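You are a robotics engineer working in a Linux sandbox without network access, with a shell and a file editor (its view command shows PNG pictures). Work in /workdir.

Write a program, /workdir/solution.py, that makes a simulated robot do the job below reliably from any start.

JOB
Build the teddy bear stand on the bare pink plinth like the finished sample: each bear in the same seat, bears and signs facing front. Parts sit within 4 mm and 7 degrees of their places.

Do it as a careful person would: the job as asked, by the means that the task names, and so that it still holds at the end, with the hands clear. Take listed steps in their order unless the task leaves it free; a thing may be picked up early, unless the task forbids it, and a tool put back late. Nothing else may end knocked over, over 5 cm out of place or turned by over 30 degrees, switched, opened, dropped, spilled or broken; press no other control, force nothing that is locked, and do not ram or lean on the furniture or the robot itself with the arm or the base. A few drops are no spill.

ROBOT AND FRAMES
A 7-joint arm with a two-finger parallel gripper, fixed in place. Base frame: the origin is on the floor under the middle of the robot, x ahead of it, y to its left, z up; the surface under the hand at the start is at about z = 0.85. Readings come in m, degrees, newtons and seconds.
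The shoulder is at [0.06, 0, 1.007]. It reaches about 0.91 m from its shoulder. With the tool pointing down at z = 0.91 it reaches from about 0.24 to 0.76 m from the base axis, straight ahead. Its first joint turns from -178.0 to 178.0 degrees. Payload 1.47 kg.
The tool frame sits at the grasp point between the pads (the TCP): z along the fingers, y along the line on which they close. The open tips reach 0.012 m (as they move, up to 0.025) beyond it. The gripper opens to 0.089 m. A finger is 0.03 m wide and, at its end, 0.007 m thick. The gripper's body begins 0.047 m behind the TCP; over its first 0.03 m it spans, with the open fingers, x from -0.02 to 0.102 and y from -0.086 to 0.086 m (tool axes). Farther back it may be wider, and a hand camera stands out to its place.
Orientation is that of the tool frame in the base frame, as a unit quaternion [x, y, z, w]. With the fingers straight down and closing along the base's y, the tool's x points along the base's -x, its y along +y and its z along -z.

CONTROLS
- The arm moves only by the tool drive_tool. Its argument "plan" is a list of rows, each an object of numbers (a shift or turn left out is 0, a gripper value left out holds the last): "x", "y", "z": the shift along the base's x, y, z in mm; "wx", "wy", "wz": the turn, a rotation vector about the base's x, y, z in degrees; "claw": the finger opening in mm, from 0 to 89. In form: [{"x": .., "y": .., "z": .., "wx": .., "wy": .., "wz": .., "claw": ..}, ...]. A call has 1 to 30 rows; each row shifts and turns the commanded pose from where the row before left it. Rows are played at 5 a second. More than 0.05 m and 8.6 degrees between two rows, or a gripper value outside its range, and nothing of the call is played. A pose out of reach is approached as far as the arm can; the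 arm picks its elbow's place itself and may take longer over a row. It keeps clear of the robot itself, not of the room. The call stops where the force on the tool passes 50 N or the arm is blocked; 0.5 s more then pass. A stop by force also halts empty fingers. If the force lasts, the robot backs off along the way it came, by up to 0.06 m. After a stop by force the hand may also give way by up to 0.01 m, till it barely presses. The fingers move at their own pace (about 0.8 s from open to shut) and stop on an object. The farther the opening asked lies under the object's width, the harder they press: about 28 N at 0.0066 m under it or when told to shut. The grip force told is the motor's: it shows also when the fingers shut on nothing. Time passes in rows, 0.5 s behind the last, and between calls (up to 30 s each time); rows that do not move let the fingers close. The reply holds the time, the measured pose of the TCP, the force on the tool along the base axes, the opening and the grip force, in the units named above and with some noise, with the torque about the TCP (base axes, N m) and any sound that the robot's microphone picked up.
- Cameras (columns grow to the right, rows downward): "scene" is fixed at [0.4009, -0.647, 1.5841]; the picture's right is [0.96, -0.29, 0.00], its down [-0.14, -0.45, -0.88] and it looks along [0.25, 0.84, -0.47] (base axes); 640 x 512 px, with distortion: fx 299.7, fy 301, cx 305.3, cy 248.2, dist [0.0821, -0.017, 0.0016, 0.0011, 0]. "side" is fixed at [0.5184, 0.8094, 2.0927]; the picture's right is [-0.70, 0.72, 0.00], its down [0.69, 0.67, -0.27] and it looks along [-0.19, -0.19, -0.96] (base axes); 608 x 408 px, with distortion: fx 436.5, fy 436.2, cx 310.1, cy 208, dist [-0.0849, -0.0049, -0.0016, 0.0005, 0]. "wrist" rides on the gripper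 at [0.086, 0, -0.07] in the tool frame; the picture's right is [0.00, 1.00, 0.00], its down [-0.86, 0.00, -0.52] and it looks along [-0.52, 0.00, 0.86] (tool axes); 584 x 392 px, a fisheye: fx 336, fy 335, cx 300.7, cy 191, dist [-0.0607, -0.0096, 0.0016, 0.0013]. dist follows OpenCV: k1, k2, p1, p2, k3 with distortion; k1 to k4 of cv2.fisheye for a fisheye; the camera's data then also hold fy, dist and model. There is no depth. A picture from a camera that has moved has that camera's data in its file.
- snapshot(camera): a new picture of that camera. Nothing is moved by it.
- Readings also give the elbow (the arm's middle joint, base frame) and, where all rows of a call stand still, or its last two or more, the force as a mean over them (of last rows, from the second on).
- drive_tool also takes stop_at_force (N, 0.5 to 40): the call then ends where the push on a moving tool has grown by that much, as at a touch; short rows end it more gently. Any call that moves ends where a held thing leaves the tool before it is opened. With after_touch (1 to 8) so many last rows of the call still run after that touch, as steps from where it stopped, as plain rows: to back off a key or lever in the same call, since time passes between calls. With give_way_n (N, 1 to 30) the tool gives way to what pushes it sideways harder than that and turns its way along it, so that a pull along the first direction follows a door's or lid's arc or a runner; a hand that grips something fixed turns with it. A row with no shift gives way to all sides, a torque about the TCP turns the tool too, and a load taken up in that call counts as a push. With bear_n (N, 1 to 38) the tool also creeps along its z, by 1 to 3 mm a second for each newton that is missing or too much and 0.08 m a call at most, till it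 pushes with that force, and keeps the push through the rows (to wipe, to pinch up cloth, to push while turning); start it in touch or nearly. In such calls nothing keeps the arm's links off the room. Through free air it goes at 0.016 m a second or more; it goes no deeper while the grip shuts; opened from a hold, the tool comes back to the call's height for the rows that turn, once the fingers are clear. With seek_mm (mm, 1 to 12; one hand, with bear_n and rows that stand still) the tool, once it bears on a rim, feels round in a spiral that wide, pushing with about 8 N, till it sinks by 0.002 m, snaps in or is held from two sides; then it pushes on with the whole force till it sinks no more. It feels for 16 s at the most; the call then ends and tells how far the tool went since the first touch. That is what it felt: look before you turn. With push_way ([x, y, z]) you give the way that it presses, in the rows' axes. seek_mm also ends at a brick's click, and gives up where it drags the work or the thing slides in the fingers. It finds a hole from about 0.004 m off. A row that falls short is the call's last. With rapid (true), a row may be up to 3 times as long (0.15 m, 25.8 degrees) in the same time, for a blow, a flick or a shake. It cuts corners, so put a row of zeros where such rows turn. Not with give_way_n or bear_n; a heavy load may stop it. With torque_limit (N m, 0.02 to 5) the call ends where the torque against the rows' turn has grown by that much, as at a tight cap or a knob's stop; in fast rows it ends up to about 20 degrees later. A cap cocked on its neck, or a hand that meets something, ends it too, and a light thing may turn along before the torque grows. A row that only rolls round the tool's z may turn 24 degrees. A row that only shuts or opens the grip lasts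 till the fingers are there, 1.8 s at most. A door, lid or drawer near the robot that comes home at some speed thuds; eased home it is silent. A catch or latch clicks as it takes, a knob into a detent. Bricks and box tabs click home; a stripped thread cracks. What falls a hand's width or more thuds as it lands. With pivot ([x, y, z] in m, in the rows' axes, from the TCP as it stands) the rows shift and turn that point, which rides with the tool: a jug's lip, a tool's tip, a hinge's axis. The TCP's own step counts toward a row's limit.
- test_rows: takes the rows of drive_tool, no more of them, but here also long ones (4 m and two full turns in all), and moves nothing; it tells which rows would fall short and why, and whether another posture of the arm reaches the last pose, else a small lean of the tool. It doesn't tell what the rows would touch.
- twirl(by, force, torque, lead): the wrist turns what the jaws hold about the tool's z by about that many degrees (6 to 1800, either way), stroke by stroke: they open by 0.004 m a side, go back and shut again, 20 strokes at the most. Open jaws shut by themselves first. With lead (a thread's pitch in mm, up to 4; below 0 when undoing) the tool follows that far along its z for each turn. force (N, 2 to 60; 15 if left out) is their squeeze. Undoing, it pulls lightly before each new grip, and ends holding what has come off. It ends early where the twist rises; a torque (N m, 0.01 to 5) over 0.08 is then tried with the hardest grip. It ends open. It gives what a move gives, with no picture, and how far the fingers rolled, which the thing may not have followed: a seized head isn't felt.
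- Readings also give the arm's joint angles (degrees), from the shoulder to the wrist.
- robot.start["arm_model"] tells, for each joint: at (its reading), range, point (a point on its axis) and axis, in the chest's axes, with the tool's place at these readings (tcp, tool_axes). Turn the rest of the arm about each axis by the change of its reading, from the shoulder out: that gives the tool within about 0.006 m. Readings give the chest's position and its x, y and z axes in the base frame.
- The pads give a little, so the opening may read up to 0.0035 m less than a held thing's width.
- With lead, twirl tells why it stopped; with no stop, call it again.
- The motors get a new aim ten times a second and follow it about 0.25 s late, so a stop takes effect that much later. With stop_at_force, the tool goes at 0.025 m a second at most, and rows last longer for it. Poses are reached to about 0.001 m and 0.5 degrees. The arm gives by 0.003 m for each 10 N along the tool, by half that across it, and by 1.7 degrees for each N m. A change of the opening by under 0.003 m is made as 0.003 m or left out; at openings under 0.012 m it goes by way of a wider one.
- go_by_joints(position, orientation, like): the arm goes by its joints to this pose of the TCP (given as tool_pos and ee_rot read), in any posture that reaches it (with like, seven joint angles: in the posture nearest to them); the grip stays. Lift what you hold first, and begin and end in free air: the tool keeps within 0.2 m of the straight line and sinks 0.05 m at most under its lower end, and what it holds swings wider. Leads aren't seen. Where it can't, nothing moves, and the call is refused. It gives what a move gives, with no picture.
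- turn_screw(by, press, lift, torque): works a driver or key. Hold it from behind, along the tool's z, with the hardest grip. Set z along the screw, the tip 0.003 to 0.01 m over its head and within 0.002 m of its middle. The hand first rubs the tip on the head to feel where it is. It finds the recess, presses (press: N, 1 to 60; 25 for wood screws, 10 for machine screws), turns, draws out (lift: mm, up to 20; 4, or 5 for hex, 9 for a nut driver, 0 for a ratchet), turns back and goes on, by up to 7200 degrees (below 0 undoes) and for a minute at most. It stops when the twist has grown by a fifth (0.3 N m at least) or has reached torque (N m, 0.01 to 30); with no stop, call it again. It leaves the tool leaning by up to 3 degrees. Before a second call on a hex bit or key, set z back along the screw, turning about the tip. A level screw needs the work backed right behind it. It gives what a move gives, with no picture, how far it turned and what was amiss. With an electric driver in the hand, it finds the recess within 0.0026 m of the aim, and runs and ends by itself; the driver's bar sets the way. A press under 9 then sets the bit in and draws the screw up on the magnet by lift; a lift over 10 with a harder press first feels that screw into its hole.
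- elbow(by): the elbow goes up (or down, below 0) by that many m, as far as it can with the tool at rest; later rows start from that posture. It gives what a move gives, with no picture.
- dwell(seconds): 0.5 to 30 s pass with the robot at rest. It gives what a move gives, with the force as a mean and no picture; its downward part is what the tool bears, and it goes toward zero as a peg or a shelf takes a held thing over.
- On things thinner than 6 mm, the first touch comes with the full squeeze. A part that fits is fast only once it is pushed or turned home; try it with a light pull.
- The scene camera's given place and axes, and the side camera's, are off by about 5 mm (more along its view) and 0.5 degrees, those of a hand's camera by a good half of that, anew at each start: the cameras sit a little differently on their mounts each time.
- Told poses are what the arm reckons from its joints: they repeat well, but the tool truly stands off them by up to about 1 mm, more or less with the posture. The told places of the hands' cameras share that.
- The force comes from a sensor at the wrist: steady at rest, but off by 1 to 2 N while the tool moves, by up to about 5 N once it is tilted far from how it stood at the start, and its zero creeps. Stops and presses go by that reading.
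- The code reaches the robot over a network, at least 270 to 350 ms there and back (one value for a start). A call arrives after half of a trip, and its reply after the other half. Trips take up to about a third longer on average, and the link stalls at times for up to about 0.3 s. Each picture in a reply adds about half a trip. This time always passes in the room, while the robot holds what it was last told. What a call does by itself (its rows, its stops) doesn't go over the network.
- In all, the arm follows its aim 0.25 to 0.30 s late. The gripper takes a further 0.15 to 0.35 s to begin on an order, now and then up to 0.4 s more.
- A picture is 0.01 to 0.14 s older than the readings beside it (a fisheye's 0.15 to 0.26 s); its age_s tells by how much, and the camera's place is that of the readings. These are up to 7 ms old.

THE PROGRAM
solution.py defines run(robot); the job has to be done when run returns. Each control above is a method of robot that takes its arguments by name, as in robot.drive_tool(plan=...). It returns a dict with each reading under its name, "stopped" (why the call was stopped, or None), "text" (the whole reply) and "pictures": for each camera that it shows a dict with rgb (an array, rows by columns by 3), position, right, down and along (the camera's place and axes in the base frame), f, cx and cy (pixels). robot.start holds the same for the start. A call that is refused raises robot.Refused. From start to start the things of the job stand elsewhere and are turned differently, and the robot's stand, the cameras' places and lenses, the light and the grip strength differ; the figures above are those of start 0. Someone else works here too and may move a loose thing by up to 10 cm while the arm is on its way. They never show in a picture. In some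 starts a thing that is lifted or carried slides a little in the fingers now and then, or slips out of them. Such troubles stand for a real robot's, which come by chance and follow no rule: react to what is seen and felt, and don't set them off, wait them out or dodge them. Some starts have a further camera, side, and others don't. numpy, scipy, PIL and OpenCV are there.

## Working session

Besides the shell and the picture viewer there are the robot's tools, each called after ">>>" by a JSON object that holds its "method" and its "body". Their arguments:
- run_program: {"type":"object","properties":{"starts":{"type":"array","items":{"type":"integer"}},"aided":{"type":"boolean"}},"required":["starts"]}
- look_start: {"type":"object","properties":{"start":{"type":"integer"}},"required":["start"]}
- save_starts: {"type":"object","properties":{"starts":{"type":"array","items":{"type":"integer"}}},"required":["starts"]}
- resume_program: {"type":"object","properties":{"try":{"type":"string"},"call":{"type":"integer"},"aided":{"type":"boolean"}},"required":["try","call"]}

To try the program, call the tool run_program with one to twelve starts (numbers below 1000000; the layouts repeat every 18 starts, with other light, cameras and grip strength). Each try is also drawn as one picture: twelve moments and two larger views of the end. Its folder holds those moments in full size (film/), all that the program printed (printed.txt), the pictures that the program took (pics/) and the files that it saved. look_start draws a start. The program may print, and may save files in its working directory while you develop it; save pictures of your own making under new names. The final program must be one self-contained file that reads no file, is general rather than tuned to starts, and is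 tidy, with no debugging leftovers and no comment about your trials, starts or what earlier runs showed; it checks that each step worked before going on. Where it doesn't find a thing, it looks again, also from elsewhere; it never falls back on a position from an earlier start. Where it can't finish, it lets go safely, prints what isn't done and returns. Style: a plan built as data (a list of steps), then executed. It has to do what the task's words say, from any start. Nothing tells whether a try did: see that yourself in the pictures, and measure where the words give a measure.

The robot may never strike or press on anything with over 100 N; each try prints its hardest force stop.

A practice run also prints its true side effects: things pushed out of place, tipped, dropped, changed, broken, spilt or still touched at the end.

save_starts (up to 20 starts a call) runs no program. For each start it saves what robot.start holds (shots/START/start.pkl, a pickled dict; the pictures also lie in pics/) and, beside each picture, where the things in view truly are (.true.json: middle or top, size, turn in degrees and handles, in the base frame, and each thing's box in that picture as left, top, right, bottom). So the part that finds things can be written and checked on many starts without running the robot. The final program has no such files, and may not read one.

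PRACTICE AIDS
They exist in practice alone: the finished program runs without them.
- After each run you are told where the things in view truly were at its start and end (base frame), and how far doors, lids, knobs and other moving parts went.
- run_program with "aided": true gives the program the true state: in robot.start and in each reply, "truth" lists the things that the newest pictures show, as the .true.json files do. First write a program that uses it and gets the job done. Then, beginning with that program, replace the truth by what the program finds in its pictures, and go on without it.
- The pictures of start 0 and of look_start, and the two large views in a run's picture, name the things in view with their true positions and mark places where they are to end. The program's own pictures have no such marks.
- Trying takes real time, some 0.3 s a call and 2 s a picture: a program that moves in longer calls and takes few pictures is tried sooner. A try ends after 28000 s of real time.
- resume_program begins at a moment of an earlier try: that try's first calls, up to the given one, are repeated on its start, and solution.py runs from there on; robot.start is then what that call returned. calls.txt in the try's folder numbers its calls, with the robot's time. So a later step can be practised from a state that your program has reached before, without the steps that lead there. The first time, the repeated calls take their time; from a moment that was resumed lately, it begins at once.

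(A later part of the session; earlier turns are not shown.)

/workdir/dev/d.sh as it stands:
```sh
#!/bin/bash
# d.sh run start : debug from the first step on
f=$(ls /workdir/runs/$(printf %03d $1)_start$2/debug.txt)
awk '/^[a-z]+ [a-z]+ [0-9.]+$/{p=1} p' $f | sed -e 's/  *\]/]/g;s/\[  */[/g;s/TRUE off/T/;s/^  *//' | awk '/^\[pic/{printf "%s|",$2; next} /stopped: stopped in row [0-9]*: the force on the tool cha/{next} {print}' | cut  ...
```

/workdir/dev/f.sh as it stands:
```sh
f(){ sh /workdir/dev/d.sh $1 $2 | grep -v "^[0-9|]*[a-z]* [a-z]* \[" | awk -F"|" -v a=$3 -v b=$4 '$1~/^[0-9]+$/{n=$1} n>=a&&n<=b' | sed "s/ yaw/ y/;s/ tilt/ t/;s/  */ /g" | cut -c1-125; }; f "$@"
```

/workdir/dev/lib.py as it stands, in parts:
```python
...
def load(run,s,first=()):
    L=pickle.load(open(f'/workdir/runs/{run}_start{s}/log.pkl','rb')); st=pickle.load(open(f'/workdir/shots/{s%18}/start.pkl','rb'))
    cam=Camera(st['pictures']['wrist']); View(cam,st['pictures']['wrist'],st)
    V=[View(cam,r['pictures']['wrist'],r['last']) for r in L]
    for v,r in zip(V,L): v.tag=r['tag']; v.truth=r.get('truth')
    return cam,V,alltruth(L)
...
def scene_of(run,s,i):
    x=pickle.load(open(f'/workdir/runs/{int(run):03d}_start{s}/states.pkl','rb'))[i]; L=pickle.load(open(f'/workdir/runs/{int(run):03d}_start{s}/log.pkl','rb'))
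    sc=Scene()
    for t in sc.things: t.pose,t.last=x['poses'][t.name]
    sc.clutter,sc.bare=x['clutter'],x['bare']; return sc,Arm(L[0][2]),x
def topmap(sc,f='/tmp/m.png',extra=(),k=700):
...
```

```bash
cd /workdir && tail -c +29001 src/f_builder.py
```

```text
 self.claw(min(self.reading['opening'] + 0.012, 0.089))
        if self.held:
            self.held.thing.lose(self.tool @ self.held.pose)
            self.held = None
        self.follow([shifted(self.tool, 0.03 * UP)], step=0.012)
        self.rise()
        self.claw(0.089)

    # ---- what comes next

    def in_place(self, step):
        thing = self.scene.parts[step.part]
        limits, places = self.HOME if thing.kind.sunk else self.CLOSE, thing.kind.alike(self.scene.plinth.pose @ step.place)
        return thing.pose is not None and any(np.less(gap(thing.pose, place), limits).all() for place in places)

    def bearers(self):
        """The parts that are known to be in place because they bear others that are."""
        names = set()
        for step in reversed(self.plan):
            if step.part in names or self.in_place(step):
                names.update(step.needs)
        return names

    def open_steps(self):
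        return [step for step in self.plan if step.part not in self.bearers() and not self.in_place(step)]

    def given_up(self):
        return {name for name, count in self.tries.items() if count >= self.TRIES}

    def ready(self, step):
        """Whether what bears the part is in place, and nothing else lies where it is to go."""
        waiting = {other.part for other in self.open_steps()}
        place = self.scene.parts[step.part].kind.bulk.at(self.scene.plinth.pose @ step.place)
        others = [self.scene.parts[name] for name in waiting - {step.part}]
        return waiting.isdisjoint(step.needs) and all(
            place.distance(apply(other.pose, other.kind.skin)).min() > 0 for other in others if other.pose is not None)

    def due(self, patient):
        """The steps that may come next, in the plan's order."""
        steps = {step.part: step for step in self.open_steps() if step.part not in self.given_up()}
        return [step for step in steps.values() if self.ready(step) and not (patient and steps.keys() & step.after)]

    def astray(self):
        """The steps whose parts are on the plinth but not in their places."""
        names = {thing.name for thing in self.scene.others() if self.scene.on_plinth(thing.middle)} - self.given_up()
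        return [step for step in self.open_steps() if step.part in names]

    def stations(self, step, room):
        """Where the part may go next, and on from there: its place, upright somewhere else, somewhere as it lies."""
        thing, place = self.scene.parts[step.part], self.scene.plinth.pose @ step.place
        kind, ready = thing.kind, self.ready(step)
        if ready and (upright(thing.pose) or kind.lettered):
            yield kind.alike(place), []
        standing = kind.alike(place, 4) * ready if kind.lettered else room.free_places(kind, np.eye(4))
        yield standing, kind.alike(place) if ready and upright(thing.pose) else []
        if standing and kind.holds and not upright(thing.pose):
            yield room.free_places(kind, kind.rest_like(thing.pose)), standing

    def move_for(self, step, least, anyhow, without=()):
        """A move with this much room round the hand that takes the part to its place or nearer to that; or None."""
        thing = self.scene.parts[step.part]
        if thing.pose is None:
            self.tries[step.part] += 3
            self.search(thing, [])
        if thing.pose is None or (anyhow and (upright(thing.pose) or not thing.kind.holds)):
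            return None
        room, kind = self.room(thing, *without), thing.kind
        ways = [grip for grip in (kind.makeshifts if anyhow else kind.grips_at)(thing.pose)
                if room.room_to_take(kind, grip, thing.pose) > least]
        for places, goals in self.stations(step, room) if ways else ():
            if places and not (anyhow and upright(places[0])):
                if move := room.choose(thing, ways, places, goals, least, self.taken[step.part]):
                    return move
        print('    no grip', thing.name, least, anyhow, len(ways))  #D
        return None

    def first_move(self, steps, levels, without=()):
        """The first move for any of the steps, level by level."""
        moves = (self.move_for(step, *level, without) for level, step in itertools.product(levels, steps))
        return next(filter(None, moves), None)

    def blockers(self, step):
        """As few other parts as have to go for there to be a move for this step; none if that would not help."""
        thing, fixed = self.scene.parts[step.part], self.bearers() | {step.part, *step.needs}

        def distance(part):
            return min(np.linalg.norm(part.middle - end) for end in (thing.middle, (self.scene.plinth.pose @ step.place)[:3, 3]))
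        parts = [part for name, part in self.scene.parts.items()
                 if name not in fixed and part.pose is not None and upright(part.pose) and distance(part) < 0.25]
        if not self.first_move([step], self.ROOMY[1:], parts):
            return []
        for part in sorted(parts, key=distance, reverse=True):
            fewer = [other for other in parts if other is not part]
            parts = fewer if self.first_move([step], self.ROOMY[1:], fewer) else parts
        return parts

    def make_room(self, steps):
        """A move that sets a part aside which is in the way of one of the steps; or None."""
        for step in (step for step in steps if self.scene.parts[step.part].pose is not None):
            for part in self.blockers(step):
                room, kind = self.room(part), part.kind
                places = [part.first] if kind.lettered else room.free_places(kind, np.eye(4))
                places = [place for place in places if place is not None and gap(place, part.pose)[0] > 0.08]
                if move := room.choose(part, kind.grips, places, [], 2 * MM, self.taken[part.name]):
                    self.stuck = step
                    self.tries[step.part] += 1
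                    self.tries[part.name] -= 1
                    print('make room for', step.part)  #D
                    return move
        return None

    def next_move(self):
        """The first due move with room to spare; failing that a neighbour's, one with less room, or one that makes room."""
        astray, first, due, parts = self.astray(), self.due(patient=True), self.due(patient=False), self.scene.parts
        stuck = [step for step in astray + due if step is self.stuck][:1]
        near = [step for step in due
                if any(np.linalg.norm(parts[step.part].middle - parts[other.part].middle) < 0.18 for other in first)]
        return (self.first_move(astray, self.ROOMY + self.TIGHT) or self.first_move(stuck, self.ROOMY) or self.make_room(stuck)
                or self.first_move(first, self.ROOMY) or self.first_move(near, self.ROOMY[1:] + self.TIGHT)
                or self.make_room(astray + first) or self.first_move(due, self.ROOMY[1:] + self.TIGHT))

    # ---- the whole

    def work(self):
        """Makes the moves that can be made; after any trouble it looks at how things stand."""
        while move := self.next_move():
            print(move.thing.name, self.reading['clock'])  #D
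            self.tries[move.thing.name] += 1
            try:
                self.do(move)
            except (Trouble, self.robot.Refused) as trouble:
                print(f'{move.thing.name}: {trouble}')
                self.free_hand()
                self.audit(move.thing.middle, self.bearers() | self.given_up())

    def run(self):
        try:
            self.plan = make_plan(*self.take_stock())
            for _ in range(4):
                self.work()
                print('final look', self.reading['clock'])  #D
                for step in self.due(patient=False):
                    self.audit(self.scene.parts[step.part].middle, self.bearers() | self.given_up())
                self.audit(self.scene.plinth.middle + 0.06 * UP, self.bearers() | self.given_up())
                if not self.due(patient=False) and not self.astray():
                    break
        except (Trouble, self.robot.Refused) as trouble:
            print(f'Stopped: {trouble}')
            self.free_hand()
        missing = [step.part for step in self.open_steps()] if self.plan else list(self.scene.parts)
        print(f'Not in place: {", ".join(missing)}.' if missing else 'The stand is built.')


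def run(robot):
    return debug_run(robot)  #D
    Builder(robot).run()
```

```bash
cd /workdir && ls runs/034_start51; sed -n 478,500p runs/034_start51/calls.txt | cut -c1-300; sh dev/f.sh 34 51 159 175
```

```text
calls.txt
debug.txt
film
film.png
log.pkl
pics
printed.txt
solution.py
states.pkl
478 865.9 s drive_tool
479 867.4 s drive_tool
480 869.0 s drive_tool
481 869.3 s snapshot
482 872.0 s drive_tool
483 874.9 s go_by_joints
484 876.0 s drive_tool
485 876.3 s snapshot
486 879.2 s drive_tool
487 879.5 s snapshot
488 881.1 s drive_tool
489 884.4 s drive_tool
490 884.7 s snapshot
491 886.3 s drive_tool
492 888.3 s drive_tool
493 888.6 s snapshot
494 890.3 s drive_tool
495 893.5 s drive_tool
496 894.6 s drive_tool
497 896.3 s drive_tool
498 898.4 s drive_tool
499 902.1 s go_by_joints
500 903.1 s drive_tool
159|check square step 0.64 0.86 moved 0.4 mm 0.4 deg T [-0.1 -0.9 -0.5] y 0.2 t 0
grip brown bear 1.18 [0.012 0.012] lean [8, 8] w 0.0423 roll [59, -19] [0.328 0.459 0.988] True
brown bear 869.0
160|check brown bear 0.54 0.72 moved 0.7 mm 0.3 deg T [0.4 1. -0.8] y -0.4 t 0
161|check brown bear 0.64 0.77 moved 0.6 mm 0.1 deg T [0.3 0.4 -0.7] y -0.5 t 0
162|check brown bear 0.73 0.83 moved 0.4 mm 0.1 deg T [0.3 0. -0.5] y -0.7 t 0
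grip 0.0432 0.0423 21.9 [-0.7, -0.2, 0.1]
163|route 0.12 1.129 0.01 True True
[call 495 stopped: stopped in row 11: the held thing left the to]
[call 495 ['heard: thud']]
brown bear: stopped in row 11: the held thing left the tool; the commanded pose is now the measured one
[call 496 ['heard: thud']]
164|refused [0.349 0.049 1.282] [10. -70. 0. 140. -0. 50. 0.] [12.3, 20.0, -4.9, 37.4, -3.2, 120.8, 66.3]
```

```bash
cd /workdir && python - <<'E'
import pickle,numpy as np
L=pickle.load(open('runs/034_start51/log.pkl','rb'))
print(type(L),len(L))
e=L[0]
print(type(e), e.keys() if isinstance(e,dict) else [type(x) for x in e])
E
cat src/y_debug.py | head -120; cat dev/lib.py | head -120
```

```text
<class 'list'> 1189
<class 'tuple'> [<class 'str'>, <class 'dict'>, <class 'dict'>]


import pickle, sys, traceback, time as _time
class Logged:
    NAMES = {'plinth': 'bear stand plinth', 'sample': 'finished sample', 'holder': 'post holder', 'left post': 'short post', 'right post': 'short post'}
    def __init__(s, robot):
        s.robot, s.start, s.Refused, s.log, s.truth, s.n = robot, robot.start, robot.Refused, [('start', {}, s.pack(robot.start))], robot.start.get('truth'), 0
    def pack(s, r):
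        r = dict(r); r['pictures'] = {k: {**p, 'rgb': cv2.imencode('.png', p['rgb'])[1]} for k, p in (r.get('pictures') or {}).items() if k == 'wrist'}
        return r
    def __getattr__(s, name):
        def call(**kw):
            if s.log[-1][2].get('clock', 0) - s.start['clock'] > MODE.get('cap', 2400): raise SystemExit('cap')
            r = getattr(s.robot, name)(**kw); s.log.append((name, kw, s.pack(r)))
            if name == 'snapshot':
                s.truth = r.get('truth'); print('  [pic %d call %d]' % (s.n, len(s.log) - 1)); s.n += 1
            if r.get('stopped'): print('  [call %d stopped: %s]' % (len(s.log) - 1, r['stopped'][:45]))
            snd = [l for l in r['text'].split('\n') if 'sound' in l or 'heard' in l]
            if snd: print('  [call %d %s]' % (len(s.log) - 1, snd))
            return r
        return call
    def off(s, thing, pose):
        name = s.NAMES.get(thing.name, 'pocket bear' if 'bear' in thing.name else thing.name)
        c = thing.kind.bulk.at(pose).corners().reshape(-1, 3); c = apply(pose, np.array([0, 0, thing.kind.bulk.corners()[..., 2].max() / 2]))
        ts = [t for t in s.truth or [] if t['name'] == name]
        if not ts: return ''
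        t = min(ts, key=lambda t: np.linalg.norm(c - t['centre'])); sym = 360 / thing.kind.sides
        return 'TRUE off %s yaw %.1f tilt %s' % (((c - t['centre']) / MM).round(1), (np.arctan2(pose[1, 0], pose[0, 0]) / DEG - t.get('yaw', 0) + sym / 2) % sym - sym / 2, t.get('tilt'))
    def __enter__(s):
        s.out = sys.stdout; sys.stdout = open('debug.txt', 'w', buffering=1); s.t = _time.process_time()
    def __exit__(s, kind, err, tb):
        if err: traceback.print_exception(err, file=sys.stdout)
        sys.stdout = s.out; print(open('debug.txt').read().strip().split('\n')[-1][:200]); pickle.dump(s.log, open('log.pkl', 'wb'))
        print('cpu', round(_time.process_time() - s.t), 'pics', s.n, repr(err))
        return True

MODE = {}
def debug_run(robot):
    robot = Logged(robot); S = []
    class B(Builder):
        def next_move(b):
            S.append(dict(step=None, call=len(robot.log) - 1, poses={t.name: (t.pose, t.last) for t in b.scene.things}, clutter=b.scene.clutter, bare=b.scene.bare,
                          mount=b.camera.mount, tool=b.tool, plan=[(p.part, p.place, p.needs, p.after) for p in b.plan]))
            pickle.dump(S, open('states.pkl', 'wb'))
            if MODE.get('survey'):
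                for t in b.scene.things: print(t.name, t.pose is not None)
                raise SystemExit
            return super().next_move()
        def go(b, pose, **k):
            name = b.held and b.held.thing.name
            if name in drops and np.linalg.norm((pose - b.tool)[:2, 3]) > 0.05:
                drops.remove(name); path = b.room().route(b.tool, pose, b.body())
                first = next(i for i, p in enumerate(path) if np.linalg.norm((p - b.tool)[:2, 3]) > 0.02)
                n = first + int(rng.random() ** 2 * MODE.get('far', 1) * (len(path) - first)); print('INJECT drop', name, n, len(path))
                b.move(path[:n + 1]); b.claw(min(.089, b.reading['opening'] + .012)); b.robot.dwell(seconds=1); raise Trouble('the held thing left the tool')
            return super().go(pose, **k)
    rng = np.random.default_rng(int(robot.start['pictures']['wrist']['rgb'].sum()) + MODE.get('salt', 0))
    drops = [str(rng.choice(group)) for group in MODE.get('drop', [])]
    with robot:
        B(robot).run()
import pickle,glob,time,sys
exec(''.join(open(f).read() for f in sorted(glob.glob('/workdir/src/[a-y]_*.py'))))
np.set_printoptions(precision=3,suppress=True,linewidth=170)
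def alltruth(L):
    out=[]
    for r in L:
        for t in r.get('truth') or []:
            if not any(o['name']==t['name'] and np.linalg.norm(np.array(o['centre'])-t['centre'])<0.004 for o in out): out.append(t)
    return out
def TP(t): return frame(euler(z=t['yaw']),(t['centre'][0],t['centre'][1],t['foot_top_z'][0]))
def toolof(r): return frame(Rotation.from_quat(r['ee_rot']).as_matrix(),r['tool_pos'])
def load(run,s,first=()):
    L=pickle.load(open(f'/workdir/runs/{run}_start{s}/log.pkl','rb')); st=pickle.load(open(f'/workdir/shots/{s%18}/start.pkl','rb'))
    cam=Camera(st['pictures']['wrist']); View(cam,st['pictures']['wrist'],st)
    V=[View(cam,r['pictures']['wrist'],r['last']) for r in L]
    for v,r in zip(V,L): v.tag=r['tag']; v.truth=r.get('truth')
    return cam,V,alltruth(L)
def yawof(p): return np.degrees(np.arctan2(p[1,0],p[0,0]))
def err(p,t,sym=360): 
    q=TP(t); return np.r_[(p[:3,3]-q[:3,3])*1000,(yawof(p)-yawof(q)+sym/2)%sym-sym/2].round(1)
def draw(v,shs,box=None,z=2,mask=False):
    im=v.rgb[:,:,::-1].copy(); x0,y0,x1,y1=box or (0,0,584,392)
    if mask: im[cv2.morphologyEx(v.open.astype(np.uint8),cv2.MORPH_GRADIENT,np.ones((2,2)))>0]=(255,255,0)
    im=cv2.resize(im[y0:y1,x0:x1],None,fx=z,fy=z,interpolation=cv2.INTER_CUBIC)
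    for sh in shs:
        for p in (v.contour(sh)[1]-[x0,y0]+0.5)*z-0.5: cv2.circle(im,(int(p[0]*16),int(p[1]*16)),14,(0,255,0),-1,cv2.LINE_AA,4)
    return im
def crop(v,sh,r=60,z=3):
    c=v.project(sh.centre.mean(0)).astype(int); c=np.clip(c,r,[584-r,392-r]); return draw(v,[sh],(c[0]-r,c[1]-r,c[0]+r,c[1]+r),z)
def sheet(ims,n,f='/tmp/m.png'):
    ims=list(ims)
    while len(ims)%n: ims.append(ims[0]*0)
    cv2.imwrite(f,np.vstack([np.hstack(ims[i:i+n]) for i in range(0,len(ims),n)]))
def loadlog(run,s):
    L=pickle.load(open(glob.glob(f'/workdir/runs/{int(run):03d}_start{s}/log.pkl')[0],'rb'))
    for n,k,r in L:
        for p in (r.get('pictures') or {}).values():
            if p['rgb'].ndim<3: p['rgb']=cv2.imdecode(p['rgb'],1)
    return L
def views(run,s):
    L=loadlog(run,s); st=L[0][2]; cam=Camera(st['pictures']['wrist']); View(cam,st['pictures']['wrist'],st); V=[]; last=st
    for i,(n,k,r) in enumerate(L[1:],1):
        if n=='snapshot':
            v=View(cam,r['pictures']['wrist'],last); v.truth=r.get('truth'); v.call=i; v.last=last; V.append(v)
        elif 'tool_pos' in r: last=r
    return cam,V,L
def calib(cam,V,s):
    T=json.load(open(f'/workdir/shots/{s%18}/pics/000_side.true.json'))['things']; t=[t for t in T if 'plinth' in t['name']][0]
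    return fit(PLINTH.shape,TP(t),V[1:4],reaches=(10,6,4,3,2,2),mount=True)
import json
def pics(V,ix,n=4,z=.7): sheet([cv2.putText(cv2.resize(V[i].rgb[:,:,::-1],None,fx=z,fy=z),str(i),(5,20),0,.7,(0,255,255),2) for i in ix],n)
def scene_of(run,s,i):
    x=pickle.load(open(f'/workdir/runs/{int(run):03d}_start{s}/states.pkl','rb'))[i]; L=pickle.load(open(f'/workdir/runs/{int(run):03d}_start{s}/log.pkl','rb'))
    sc=Scene()
    for t in sc.things: t.pose,t.last=x['poses'][t.name]
    sc.clutter,sc.bare=x['clutter'],x['bare']; return sc,Arm(L[0][2]),x
def topmap(sc,f='/tmp/m.png',extra=(),k=700):
    im=np.full((int(1.25*k),int(1.35*k),3),255,np.uint8); P=lambda p:(int((p[0]+.35)*k),int((1.0-p[1])*k))
    for p in sc.bare: cv2.circle(im,P(p),1,(200,255,200),-1)
    for p in sc.clutter[np.argsort(sc.clutter[:,2])]: cv2.circle(im,P(p),3,tuple(int(c) for c in cv2.applyColorMap(np.uint8([[min(255,(p[2]-TABLE)*900)]]),cv2.COLORMAP_JET)[0,0]),-1)
    for t in sc.others():
        for p in apply(t.pose,t.kind.skin): cv2.circle(im,P(p),1,(0,0,0),-1)
        cv2.putText(im,t.name,P(t.middle),0,.4,(0,0,255))
    for p in extra: cv2.circle(im,P(p),2,(255,0,255),-1)
    cv2.circle(im,P((.06,0)),5,(0,0,0),-1); cv2.imwrite(f,im); return im
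LAY={s:(25 if s in (0,3,5,7,12) else 26) for s in range(17)}
def truth0(s):
    out=[]
    for f in glob.glob(f'/workdir/shots/{s}/pics/*.true.json'):
        for t in json.load(open(f))['things']:
            if not any(o['name']==t['name'] and np.linalg.norm(np.array(o['centre'])-t['centre'])<0.004 for o in out): out.append(t)
    return out
```

View /workdir/runs/034_start51/film.png

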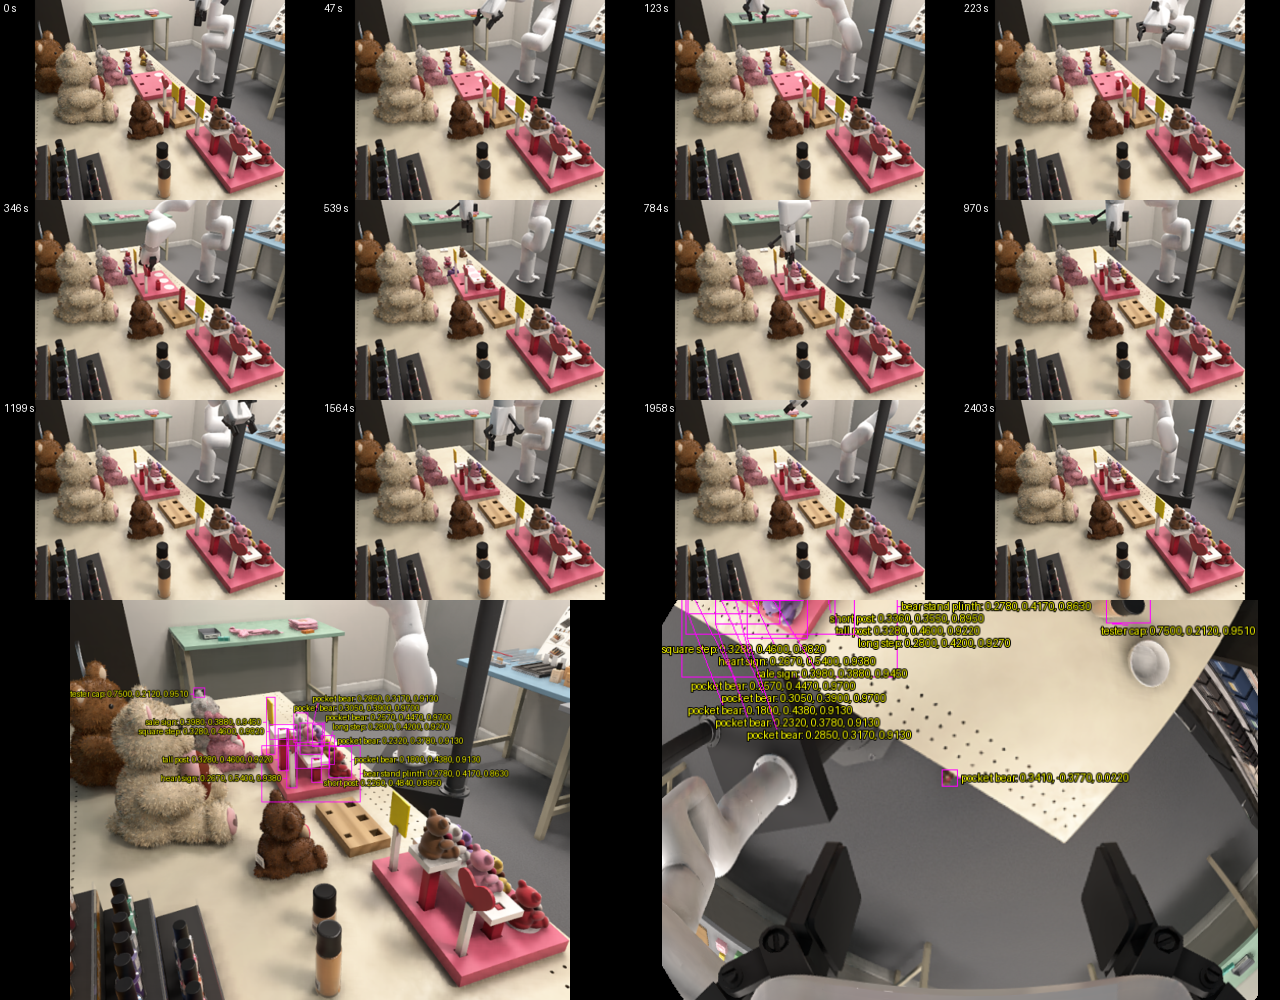

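```bash
cd /workdir && export OMP_NUM_THREADS=1 OPENBLAS_NUM_THREADS=1 && python - <<'E'
exec(open('dev/lib.py').read())
L=pickle.load(open('runs/034_start51/log.pkl','rb'))
for i in (294,295,296,297,298,299,492,493,494,495,496):
    n,k,r=L[i]
    print(i,n,r.get('tool_pos'),r.get('opening'),r.get('clock'))
for c in (298,495):
    p=np.array(L[c-1][2]['tool_pos'])*1000
    for j,row in enumerate(L[c][1]['plan']):
        p=p+[row.get(a,0) for a in 'xyz']; print(j+1,p.round(), np.round([row.get(a,0) for a in ('wx','wy','wz')],1))
sc,arm,x=scene_of(34,51,-8 if False else 17)
topmap(sc,extra=[L[495][2]['tool_pos'],L[298][2]['tool_pos']])
E
python dev/drops.py 2>&1 | tail -40
```

```text
294 drive_tool [0.4867, 0.3286, 0.9192] 0.0585 524.9
295 drive_tool [0.4865, 0.3287, 0.9195] 0.0432 527.0
296 snapshot None None None
297 drive_tool [0.4855, 0.3284, 0.9337] 0.0432 528.9
298 drive_tool [0.3623, 0.3001, 1.023] 0.0047 531.7
299 drive_tool [0.3623, 0.3001, 1.0231] 0.0 532.8
492 drive_tool [0.5253, 0.0275, 0.9186] 0.0432 888.3
493 snapshot None None None
494 drive_tool [0.5249, 0.0268, 0.9338] 0.0432 890.3
495 drive_tool [0.5272, 0.0825, 1.1289] 0.0005 893.5
496 drive_tool [0.5271, 0.0826, 1.1289] 0.0 894.6
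1 [478. 322. 952.] [0. 0. 0.]
2 [470. 316. 970.] [0. 0. 0.]
3 [462. 310. 988.] [0. 0. 0.]
4 [ 454.  304. 1006.] [0. 0. 0.]
5 [ 446.  298. 1024.] [0. 0. 0.]
6 [ 421.  300. 1024.] [ 0.  -0.   0.1]
7 [ 396.  301. 1024.] [ 0.  -0.   0.1]
8 [ 371.  301. 1024.] [ 0.  -0.   0.1]
9 [ 348.  299. 1024.] [ 0.  -0.   0.1]
10 [ 324.  296. 1024.] [ 0.  -0.   0.1]
11 [ 302.  291. 1024.] [ 0.  -0.   0.1]
12 [ 280.  285. 1024.] [ 0.  -0.   0.1]
13 [ 258.  278. 1024.] [ 0.  -0.   0.1]
14 [ 268.  292. 1009.] [ 0. -0.  0.]
15 [278. 305. 994.] [0. 0. 0.]
16 [288. 319. 980.] [0. 0. 0.]
17 [288. 319. 980.] [0 0 0]
1 [525.  27. 958.] [0. 0. 0.]
2 [525.  27. 983.] [0. 0. 0.]
3 [ 525.   27. 1007.] [0. 0. 0.]
4 [ 525.   27. 1031.] [0. 0. 0.]
5 [ 525.   27. 1056.] [0. 0. 0.]
6 [ 525.   27. 1080.] [0. 0. 0.]
7 [ 525.   27. 1105.] [0. 0. 0.]
8 [ 525.   27. 1129.] [0. 0. 0.]
9 [ 526.   50. 1129.] [-0.   0.  -1.1]
10 [ 527.   73. 1129.] [-0.   0.  -1.1]
11 [ 526.   97. 1129.] [-0.   0.  -1.1]
12 [ 524.  121. 1129.] [-0.   0.  -1.1]
13 [ 521.  144. 1129.] [-0.   0.  -1.1]
14 [ 516.  168. 1129.] [-0.   0.  -1.1]
15 [ 511.  192. 1129.] [-0.   0.  -1.1]
16 [ 504.  215. 1129.] [-0.   0.  -1.1]
Traceback (most recent call last):
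  File "/workdir/dev/drops.py", line 24, in <module>
    for run,s in RUNS[int(sys.argv[1])::2]:
                          ~~~~~~~~^^^
IndexError: list index out of range
```

View /tmp/m.png

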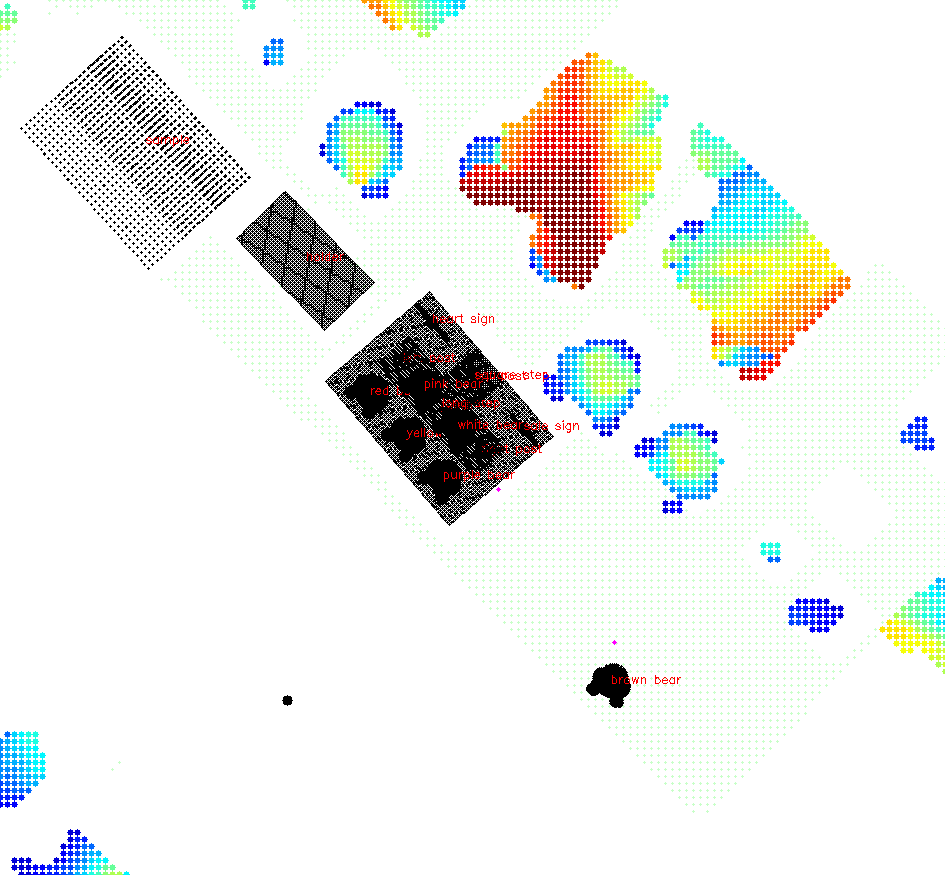

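```bash
cd /workdir && cat dev/drops.py | head -40; cat dev/fall.sh; cat dev/stats.py | head -50; cat src/d_scene.py
```

```text
# collects drop cases: (run,start,name,scene before, look-round views, true entry)
exec(open('/workdir/dev/lib.py').read())
import re,io
def tname(name): return 'pocket bear' if 'bear' in name else 'short post' if name in('left post','right post') else name
def cases(run,s):
    cam,V,L=views(run,s); S=pickle.load(open(f'/workdir/runs/{run:03d}_start{s}/states.pkl','rb')); n=0
    for l in open(f'/workdir/runs/{run:03d}_start{s}/debug.txt'):
        m=re.match(r'\s*\[pic (\d+)',l)
        if m: n=int(m[1])
        m=re.match(r'(INJECT drop (\w+ \w+)|(\w+ \w+): stopped in row \d+: the held)',l)
        if not m: continue
        name=m[2] or m[3]; i=max(k for k,x in enumerate(S) if x['call']<=V[n].call); sc,arm,x=scene_of(run,s,i); cam.mount=x['mount']
        high=[k for k in range(n+1,min(n+9,len(V))) if V[k].tool[2,3]>1.115 and V[k].last['opening']>.08][:3]
        before=[t for v in V[:n+1] for t in v.truth or []]
        new=[t for k in range(high[0],min(high[0]+12,len(V))) for t in V[k].truth or [] if t['name']==tname(name) and not any(o['name']==t['name'] and np.linalg.norm(np.subtract(o['centre'],t['centre']))<.004 for o in before)]
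        drop=[r for k,(nm,kw,r) in enumerate(L) if k>V[n].call and nm=='drive_tool' and (r['stopped'] or ('claw' in kw['plan'][0] and kw['plan'][0]['claw']>0))][0]
        th=sc.parts[name]; th.lose(frame(th.pose[:3,:3] if th.pose is not None else np.eye(3),np.array(drop['tool_pos'])-th.kind.middle))
        if (run,s,name)==(28,10,'sale sign'): high=[39,40,41]
        yield dict(tag=f'{run}/{s}/{n}',name=name,scene=sc,arm=arm,thing=th,views=[V[k] for k in high],V=V,ix=high,true=new[0] if new else None)
def off(thing,pose,t):
    c=apply(pose,np.array([0,0,thing.kind.bulk.corners()[...,2].max()/2])); return round(np.linalg.norm(c-t['centre'])*1000,1) if t else -1
RUNS=[(27,7),(28,4),(28,6),(28,9),(28,10),(28,13),(28,14)]
if sys.argv[0].endswith('drops.py'):
  for run,s in RUNS[int(sys.argv[1])::2]:
    for c in cases(run,s):
        t=time.time()
        with contextlib.redirect_stdout(io.StringIO()): ls=c['scene'].leads(c['thing'],c['views'],fallen=True)
        for j,x in enumerate(ls[:3]):
            if x.merit>.6 and off(c['thing'],x.pose,c['true'])>6: cv2.imwrite(f"/tmp/f_{c['tag'].replace('/','_')}_{j}.png",np.hstack([cv2.putText(crop(v,c['thing'].kind.shape.at(x.pose),60,2),c['tag']+' %.2f %.2f'%(x.colour,x.outline),(3,15),0,.5,(0,255,255),1) for v in c['views']]))
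        print(c['tag'],c['name'],c['ix'],'true tilt',c['true'] and c['true']['tilt'],[(round(float(x.colour),2),round(float(x.outline),2),float(off(c['thing'],x.pose,c['true'])),round(np.degrees(np.arccos(x.pose[2,2]*.99999)))) for x in ls[:3]],round(time.time()-t),'s',flush=True)
export OMP_NUM_THREADS=1 OPENBLAS_NUM_THREADS=1
timeout 570 python /workdir/dev/fall.py "$@" | awk '/FAIL|^ok|!/{print substr($0,1,170)} /ok  /{n=gsub(/>/,">"); c[n]++} END{for(k in c)print "extra moves",k,":",c[k]}'
import glob,re,sys,collections,numpy as np
D=collections.defaultdict(list)
for f in sorted(glob.glob('/workdir/runs/0*/debug.txt')):
    if int(f.split('/')[-2][:3])<int(sys.argv[1]): continue
    n=0
    for l in open(f):
        m=re.match(r'.*\[pic (\d+)',l)
        if m: n=m[1]
        m=re.match(r'\s+(check|found) (\w+) (\w+) (\S+) (\S+) .*TRUE off \[(.*)\] yaw (\S+) tilt (\S+)',l)
        if m:
            e=np.linalg.norm([float(x) for x in m[6].split()]); k=m[2]+' '+m[3] if m[3] in('step','sign') or m[2] in('white','tall') else m[3]
            good=e<4 and (abs(float(m[7]))<6 or float(m[8])>30)
            D[k,good].append((float(m[4]),float(m[5]),round(e),f.split('/')[-2].replace('_start','/'),n,m[1]))
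for (k,g),v in sorted(D.items()):
    a=np.array([x[:2] for x in v])
    if g: print(k,'GOOD',len(v),'colour',np.percentile(a[:,0],[0,1,5,50]).round(2),'outline',np.percentile(a[:,1],[0,1,5,50]).round(2))
    else: print(k,'bad',len(v),[x for x in sorted(v,key=lambda x:-x[1]-x[0]/2)[:7] if x[1]>.3])
# ---------------------------------------------------------------- what stands where

@dataclass(eq=False)
class Thing:
    name: str
    kind: Kind
    pose: np.ndarray = None  # None while it is lost or in the hand
    last: np.ndarray = None  # its pose when it was lost
    first: np.ndarray = None  # its pose at the start
    met: bool = True  # whether it has ever been found; if not, it is part of the clutter

    @property
    def middle(self):
        return apply(self.last if self.pose is None else self.pose, self.kind.middle)

    def lose(self, last):
        self.pose, self.last = None, last


@dataclass(eq=False)
class Sighting:
    pose: np.ndarray
    colour: float  # the resemblance
    outline: float  # the share of the outline that lies on edges
    crisp: float = Kind.crisp

    @property
    def merit(self):
        return self.outline + self.colour / 2

    @property
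    def possible(self):
        return self.colour > 0 and self.outline > 0.3 and self.colour + self.outline > 0.57

    @property
    def likely(self):
        return self.outline > self.crisp and (self.merit > 0.55 if self.colour > 0.15 else self.colour > 0 and self.outline > 0.7)

    @property
    def good(self):
        return self.likely and self.merit > 0.66

    @property
    def certain(self):
        return self.likely and self.colour > 0.2 and self.merit > 0.8


def best_of(sightings):
    return max(sightings, key=lambda seen: seen.merit, default=Sighting(None, 0, 0))


def best_views(point, views, count=3):
    """The views that show this point best: near, central and not behind the fingers."""
    around = point + lattice(*[[-0.025, 0, 0.025]] * 3)

    def cost(view):
        aside = np.linalg.norm(view.project(point) - view.camera.middle) / 400
        return np.linalg.norm(point - view.eye) * (1 + aside ** 2) + 1 - view.shows(around).mean()
    return sorted((view for view in views if view.shows(point)), key=cost)[:count]


def judge(kind, pose, views, slack=RESTING, hiding=None, about=None):
    """Fits a thing to the pictures from this pose on."""
    pose, outline = fit(kind.shape, pose, views, slack, about, hiding)
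    return Sighting(pose, match(kind.shape, [pose], views, hiding=hiding)[1], outline, kind.crisp)


def sight(kind, poses, views, radius, hiding=None):
    """Looks for a thing within the radius of one of these poses."""
    pose, colour = match(kind.shape, poses, views, slides(radius, 5))
    if colour < 0.1:
        return Sighting(pose, colour, 0)
    pose, _ = match(kind.shape, turns(pose, (0, -5, 5)), views, slides(radius / 5, 3))
    return judge(kind, pose, views, hiding=hiding)


def sight_fallen(kind, point, floor, views, hiding=None):
    """Looks for a thing that lies in any way on this floor, or leans there, with its patch near the point."""
    shifts, guesses = slides(max(1.5 * kind.patch[1], 0.8 * kind.shape.half[0].max()), 5), []
    for rest in kind.rests:
        poses = [shifted(pose, np.r_[(point - apply(pose, kind.patch[0] * UP))[:2], floor])
                 for pose in turns(rest, range(0, 360, 15))]
        guesses += [match(kind.shape, half, views, shifts) for half in (poses[:12], poses[12:])]
    guesses.sort(key=lambda guess: -guess[1])
    sightings = []
    for pose, colour in guesses[:6]:
        if colour < max(0.1, guesses[0][1] - 0.2):
            break
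        for angle in (14, 10, 7, 4):
            poses = [pivoted(pose, apply(pose, kind.middle), angle * DEG * axis)
                     for axis in (0 * UP, *np.eye(3), *-np.eye(3))]
            pose, _ = match(kind.shape, poses, views, lattice(*[[-0.5, 0, 0.5]] * 3) * angle * MM)
        pose = judge(kind, pose, views, FREE, hiding).pose
        sightings.append(judge(kind, pose, views, FREE, hiding))
    return best_of(sightings)


def lettered_side(pose, views):
    """A sign's pose with its front on the side that bears the lettering."""
    points = apply(pose, lattice(np.linspace(-14, 14, 15), [0], np.linspace(128, 148, 11)) * MM)
    vote = 0
    for view in views:
        facing = -unit(view.eye - points.mean(0)) @ pose[:3, 1]
        if view.shows(points).all():
            tones = view.pick(view.rgb, view.project(points))[:, 1] / view.white[1]
            vote += facing ** 3 * (min(tones.std(), 0.12) - 0.06)
    return pose if vote >= 0 else pose @ spot(yaw=180)


def read_sample(pose, views, kinds, places):
    """Which of these kinds the sample has at each of these places, and the least lead over another reading."""
    scores = np.zeros((len(places), len(kinds)))
    for i, place in enumerate(places):
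        for j, kind in enumerate(kinds.values()):
            seeing = best_views(apply(pose @ place, kind.patch[0] * UP), views)
            scores[i, j] = match(kind.shape, [pose @ place], seeing, slides(3 * MM, 1))[1] if seeing else 0
    rows, chosen = linear_sum_assignment(-scores)
    kept = scores[rows, chosen]
    swapped = scores[:, chosen] + scores[:, chosen].T - kept - kept[:, None]
    return [list(kinds)[j] for j in chosen], -swapped[np.triu_indices(len(places), 1)].max()


class Scene:
    """The things of the job, and the room that everything else on the table takes up."""

    def __init__(self):
        self.plinth, self.sample, self.holder = Thing('plinth', PLINTH), Thing('sample', SAMPLE), Thing('holder', HOLDER)
        kinds = {**{name: kind for name, (kind, _) in FRAME.items()}, **SIGNS, **BEARS}
        self.parts = {name: Thing(name, kind) for name, kind in kinds.items()}
        self.things = [self.plinth, self.sample, self.holder, *self.parts.values()]
        self.clutter = np.zeros((0, 3))  # points on whatever else stands on the table
        self.bare = np.zeros((0, 3))  # points of the table where something can be set down

    def others(self, *but):
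        return [other for other in self.things if other not in but and other.pose is not None]

    def hiding(self, thing, pose):
        """The known things near this pose, as something that can only hide the thing."""
        near = [other.kind.shape.at(other.pose) for other in self.others(thing)
                if np.linalg.norm(other.middle - pose[:3, 3]) < 0.22]
        return joined(near).blank() if near else None

    def taken(self, thing, pose):
        """Whether the thing, at this pose, would lie within the table or another thing."""
        bulk, bulks = thing.kind.bulk.at(pose), [other.kind.bulk.at(other.pose) for other in self.others(thing)]
        return apply(pose, thing.kind.skin)[:, 2].min() < TABLE - 8 * MM or any(
            min(other.distance(bulk.centre).min(), bulk.distance(other.centre).min()) < -3 * MM for other in bulks)

    def seeing(self, thing, point, views):
        """The best views of the thing at this point, but for those in which clutter would hide it."""
        def clear(way, offsets=self.clutter - point):
            along = np.clip(offsets @ way / (way @ way), 0, 1)
            return np.linalg.norm(offsets - along[:, None] * way, axis=1).min(initial=1) > 8 * MM
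        return best_views(point, [view for view in views if not thing.met or clear(view.eye - point)])

    def floor(self, point):
        """The height of the level top under this point."""
        tops = [other.kind.bulk.at(other.pose) for other in self.others()
                if not other.kind.holds and other is not self.sample]
        return max([TABLE] + [2 - top.cast(np.r_[point[:2], 2], -UP[None])[1][0] for top in tops])

    def exposed(self, thing, view):
        """The share of the thing that neither the fingers nor known things hide in this view."""
        points, hiding = apply(thing.pose, thing.kind.skin[::5]), self.hiding(thing, thing.pose)
        return np.mean(view.shows(points) & (hiding is None or hiding.cast(view.eye, points - view.eye)[1] > 0.99))

    def on_plinth(self, point):
        x, y, _ = apply(inv(self.plinth.pose), point)
        return (np.abs([x, y]) < PLINTH.bulk.half[0, :2]).all()

    def move_plinth(self, pose):
        change = pose @ inv(self.plinth.pose)
        for thing in [other for other in self.others() if self.on_plinth(other.middle)]:
            thing.pose = trued(change @ thing.pose)

    def examine(self, thing, point, views, fallen):
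        """The best sighting of the thing with its patch near this point, where no known thing is."""
        kind, (height, size) = thing.kind, thing.kind.patch
        pose, seeing = frame(origin=(*point[:2], max(TABLE, point[2] - height))), self.seeing(thing, point, views)
        if not seeing:
            return best_of([])
        hiding = self.hiding(thing, pose)
        radius = max(1.4 * size, 0.8 * kind.shape.half[0, 0])
        sightings = [sight(kind, turns(pose, range(0, 360 // kind.sides, 15)), seeing, radius, hiding)]
        if fallen and point[2] < self.floor(point) + 0.08:
            sightings.append(sight_fallen(kind, point, max(self.floor(point), point[2] - height), seeing, hiding))
        seen = best_of(seen for seen in sightings if seen.outline and not self.taken(thing, seen.pose))
        if seen.outline:
            count = min(len(seeing), len(self.seeing(thing, apply(seen.pose, height * UP), views)))
            seen.outline = min(seen.outline, 0.4 * count)
        if kind.lettered and seen.outline:
            seen.pose = lettered_side(seen.pose, views)
        print('   ', thing.name, point.round(3), round(seen.colour, 2), round(seen.outline, 2), seen.outline and round(np.arccos(seen.pose[2, 2] * .999999) / DEG))  #D
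        return seen

    def patches(self, thing, height, views):
        """The patches of the thing's paint at this height that are within reach and on no known thing."""
        points = blobs(thing.kind.shape.paint[0], height, thing.kind.patch[1], views)
        radius = np.hypot(points[:, 0], points[:, 1])
        points = points[(radius > 0.3) & (radius < 0.9)]
        for other in self.others(thing):
            points = points[other.kind.bulk.at(other.pose).distance(points) > 0]
        return list(points)

    def leads(self, thing, views, fallen=False):
        """Sightings of the thing, standing on the table or else fallen anywhere; the best first."""
        kind, sightings = thing.kind, []
        points = [] if fallen else self.patches(thing, TABLE + kind.foot + kind.patch[0], views)[:15]
        if fallen:
            lying = 1.5 * min(apply(rest, kind.middle)[2] for rest in kind.rests)
            leaning = lying if kind.holds else lying + 0.035
            for floor in {round(top / 0.005) * 0.005 for top in [TABLE] + [self.floor(o.middle) for o in self.others()]}:
                for height in {lying, leaning, kind.patch[0], kind.patch[0] - kind.sunk * (floor > TABLE + MM)}:
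                    points += [np.r_[point[:2], self.floor(point) + height]
                               for point in [thing.middle] + self.patches(thing, floor + height, views)[:10]
                               if abs(self.floor(point) - floor) < 0.005]
            points.sort(key=lambda point: np.linalg.norm((point - thing.middle)[:2]))
        for point in points:
            if any(seen.good and kind.bulk.at(seen.pose).distance(point[None])[0] < 0.01 for seen in sightings):
                continue
            sightings.append(self.examine(thing, point, views, fallen))
            if sightings[-1].certain:
                break
        return sorted((seen for seen in sightings if seen.merit > 0.35), key=lambda seen: -seen.merit)

    def carve(self, views):
        """Takes as clutter all room over the table through which no picture shows table, floor or a known thing."""
        cell = 0.01
        line, heights = np.arange(-1.1, 1.1, cell), TABLE + np.arange(0.015, 0.3, cell)
        points = lattice(line, line, heights)
        radius = np.hypot(points[:, 0], points[:, 1])
        left, seen = np.flatnonzero((radius > 0.3) & (radius < 1.05)), np.zeros(len(points), np.uint8)
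        for view in views:
            depth = self.free_depth(view)
            pixels = view.project(points[left])
            shown = view.pick(view.open, pixels)
            seen[left] += shown
            left = left[~shown | (np.linalg.norm(points[left] - view.eye, axis=1) > view.pick(depth, pixels))]
        solid = np.zeros(len(points), bool)
        solid[left] = seen[left] > 1
        solid = ndimage.binary_opening(solid.reshape(len(line), len(line), -1), np.ones((2, 2, 2)))
        solid &= ndimage.binary_dilation(solid[..., :4].any(2))[..., None]
        solid = ndimage.binary_propagation(solid & (heights == heights[0]), mask=solid)
        self.clutter = points[(solid & ~ndimage.binary_erosion(solid)).ravel()]

        ground = lattice(line, line, [TABLE])
        bare = chart('table', ground, views) > 0.3
        for part in self.others():
            if part.kind.grips:
                bare |= part.kind.bulk.at(part.pose).distance(ground) < 0.02
        bare = ndimage.binary_erosion(ndimage.binary_closing(bare.reshape(len(line), -1)), iterations=3)
        self.bare = ground[bare.ravel()]

    def free_depth(self, view):
        """For each pixel, how far from the camera there is surely nothing unknown."""
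        def areas(mask, gaps, least):
            mask = cv2.morphologyEx(mask.astype(np.uint8), cv2.MORPH_OPEN, np.ones((3, 3)))
            mask = cv2.morphologyEx(mask, cv2.MORPH_CLOSE, np.ones((gaps, gaps)))
            return cv2.morphologyEx(mask, cv2.MORPH_OPEN, np.ones((least, least)))
        bare = areas((view.like('table') > 0.6) | (view.rgb.min(2) > 248), 5, 7) | areas(view.like('floor') > 0.6, 9, 45)
        depth = cv2.dilate(bare, np.ones((3, 3))).astype(np.float32) * 9
        for thing in self.others():
            bulk = thing.kind.bulk.at(thing.pose)
            bulk.half = bulk.half + 4 * MM
            for i, centre in enumerate(bulk.centre):
                inside = view.silhouette(bulk.part(i), 0.03)
                depth[inside] = np.maximum(depth[inside], np.linalg.norm(centre - view.eye) + np.linalg.norm(bulk.half[i]))
        return depth

    def obstacles(self, *but):
        return np.vstack([self.clutter] + [apply(other.pose, other.kind.skin) for other in self.others(*but)])
```

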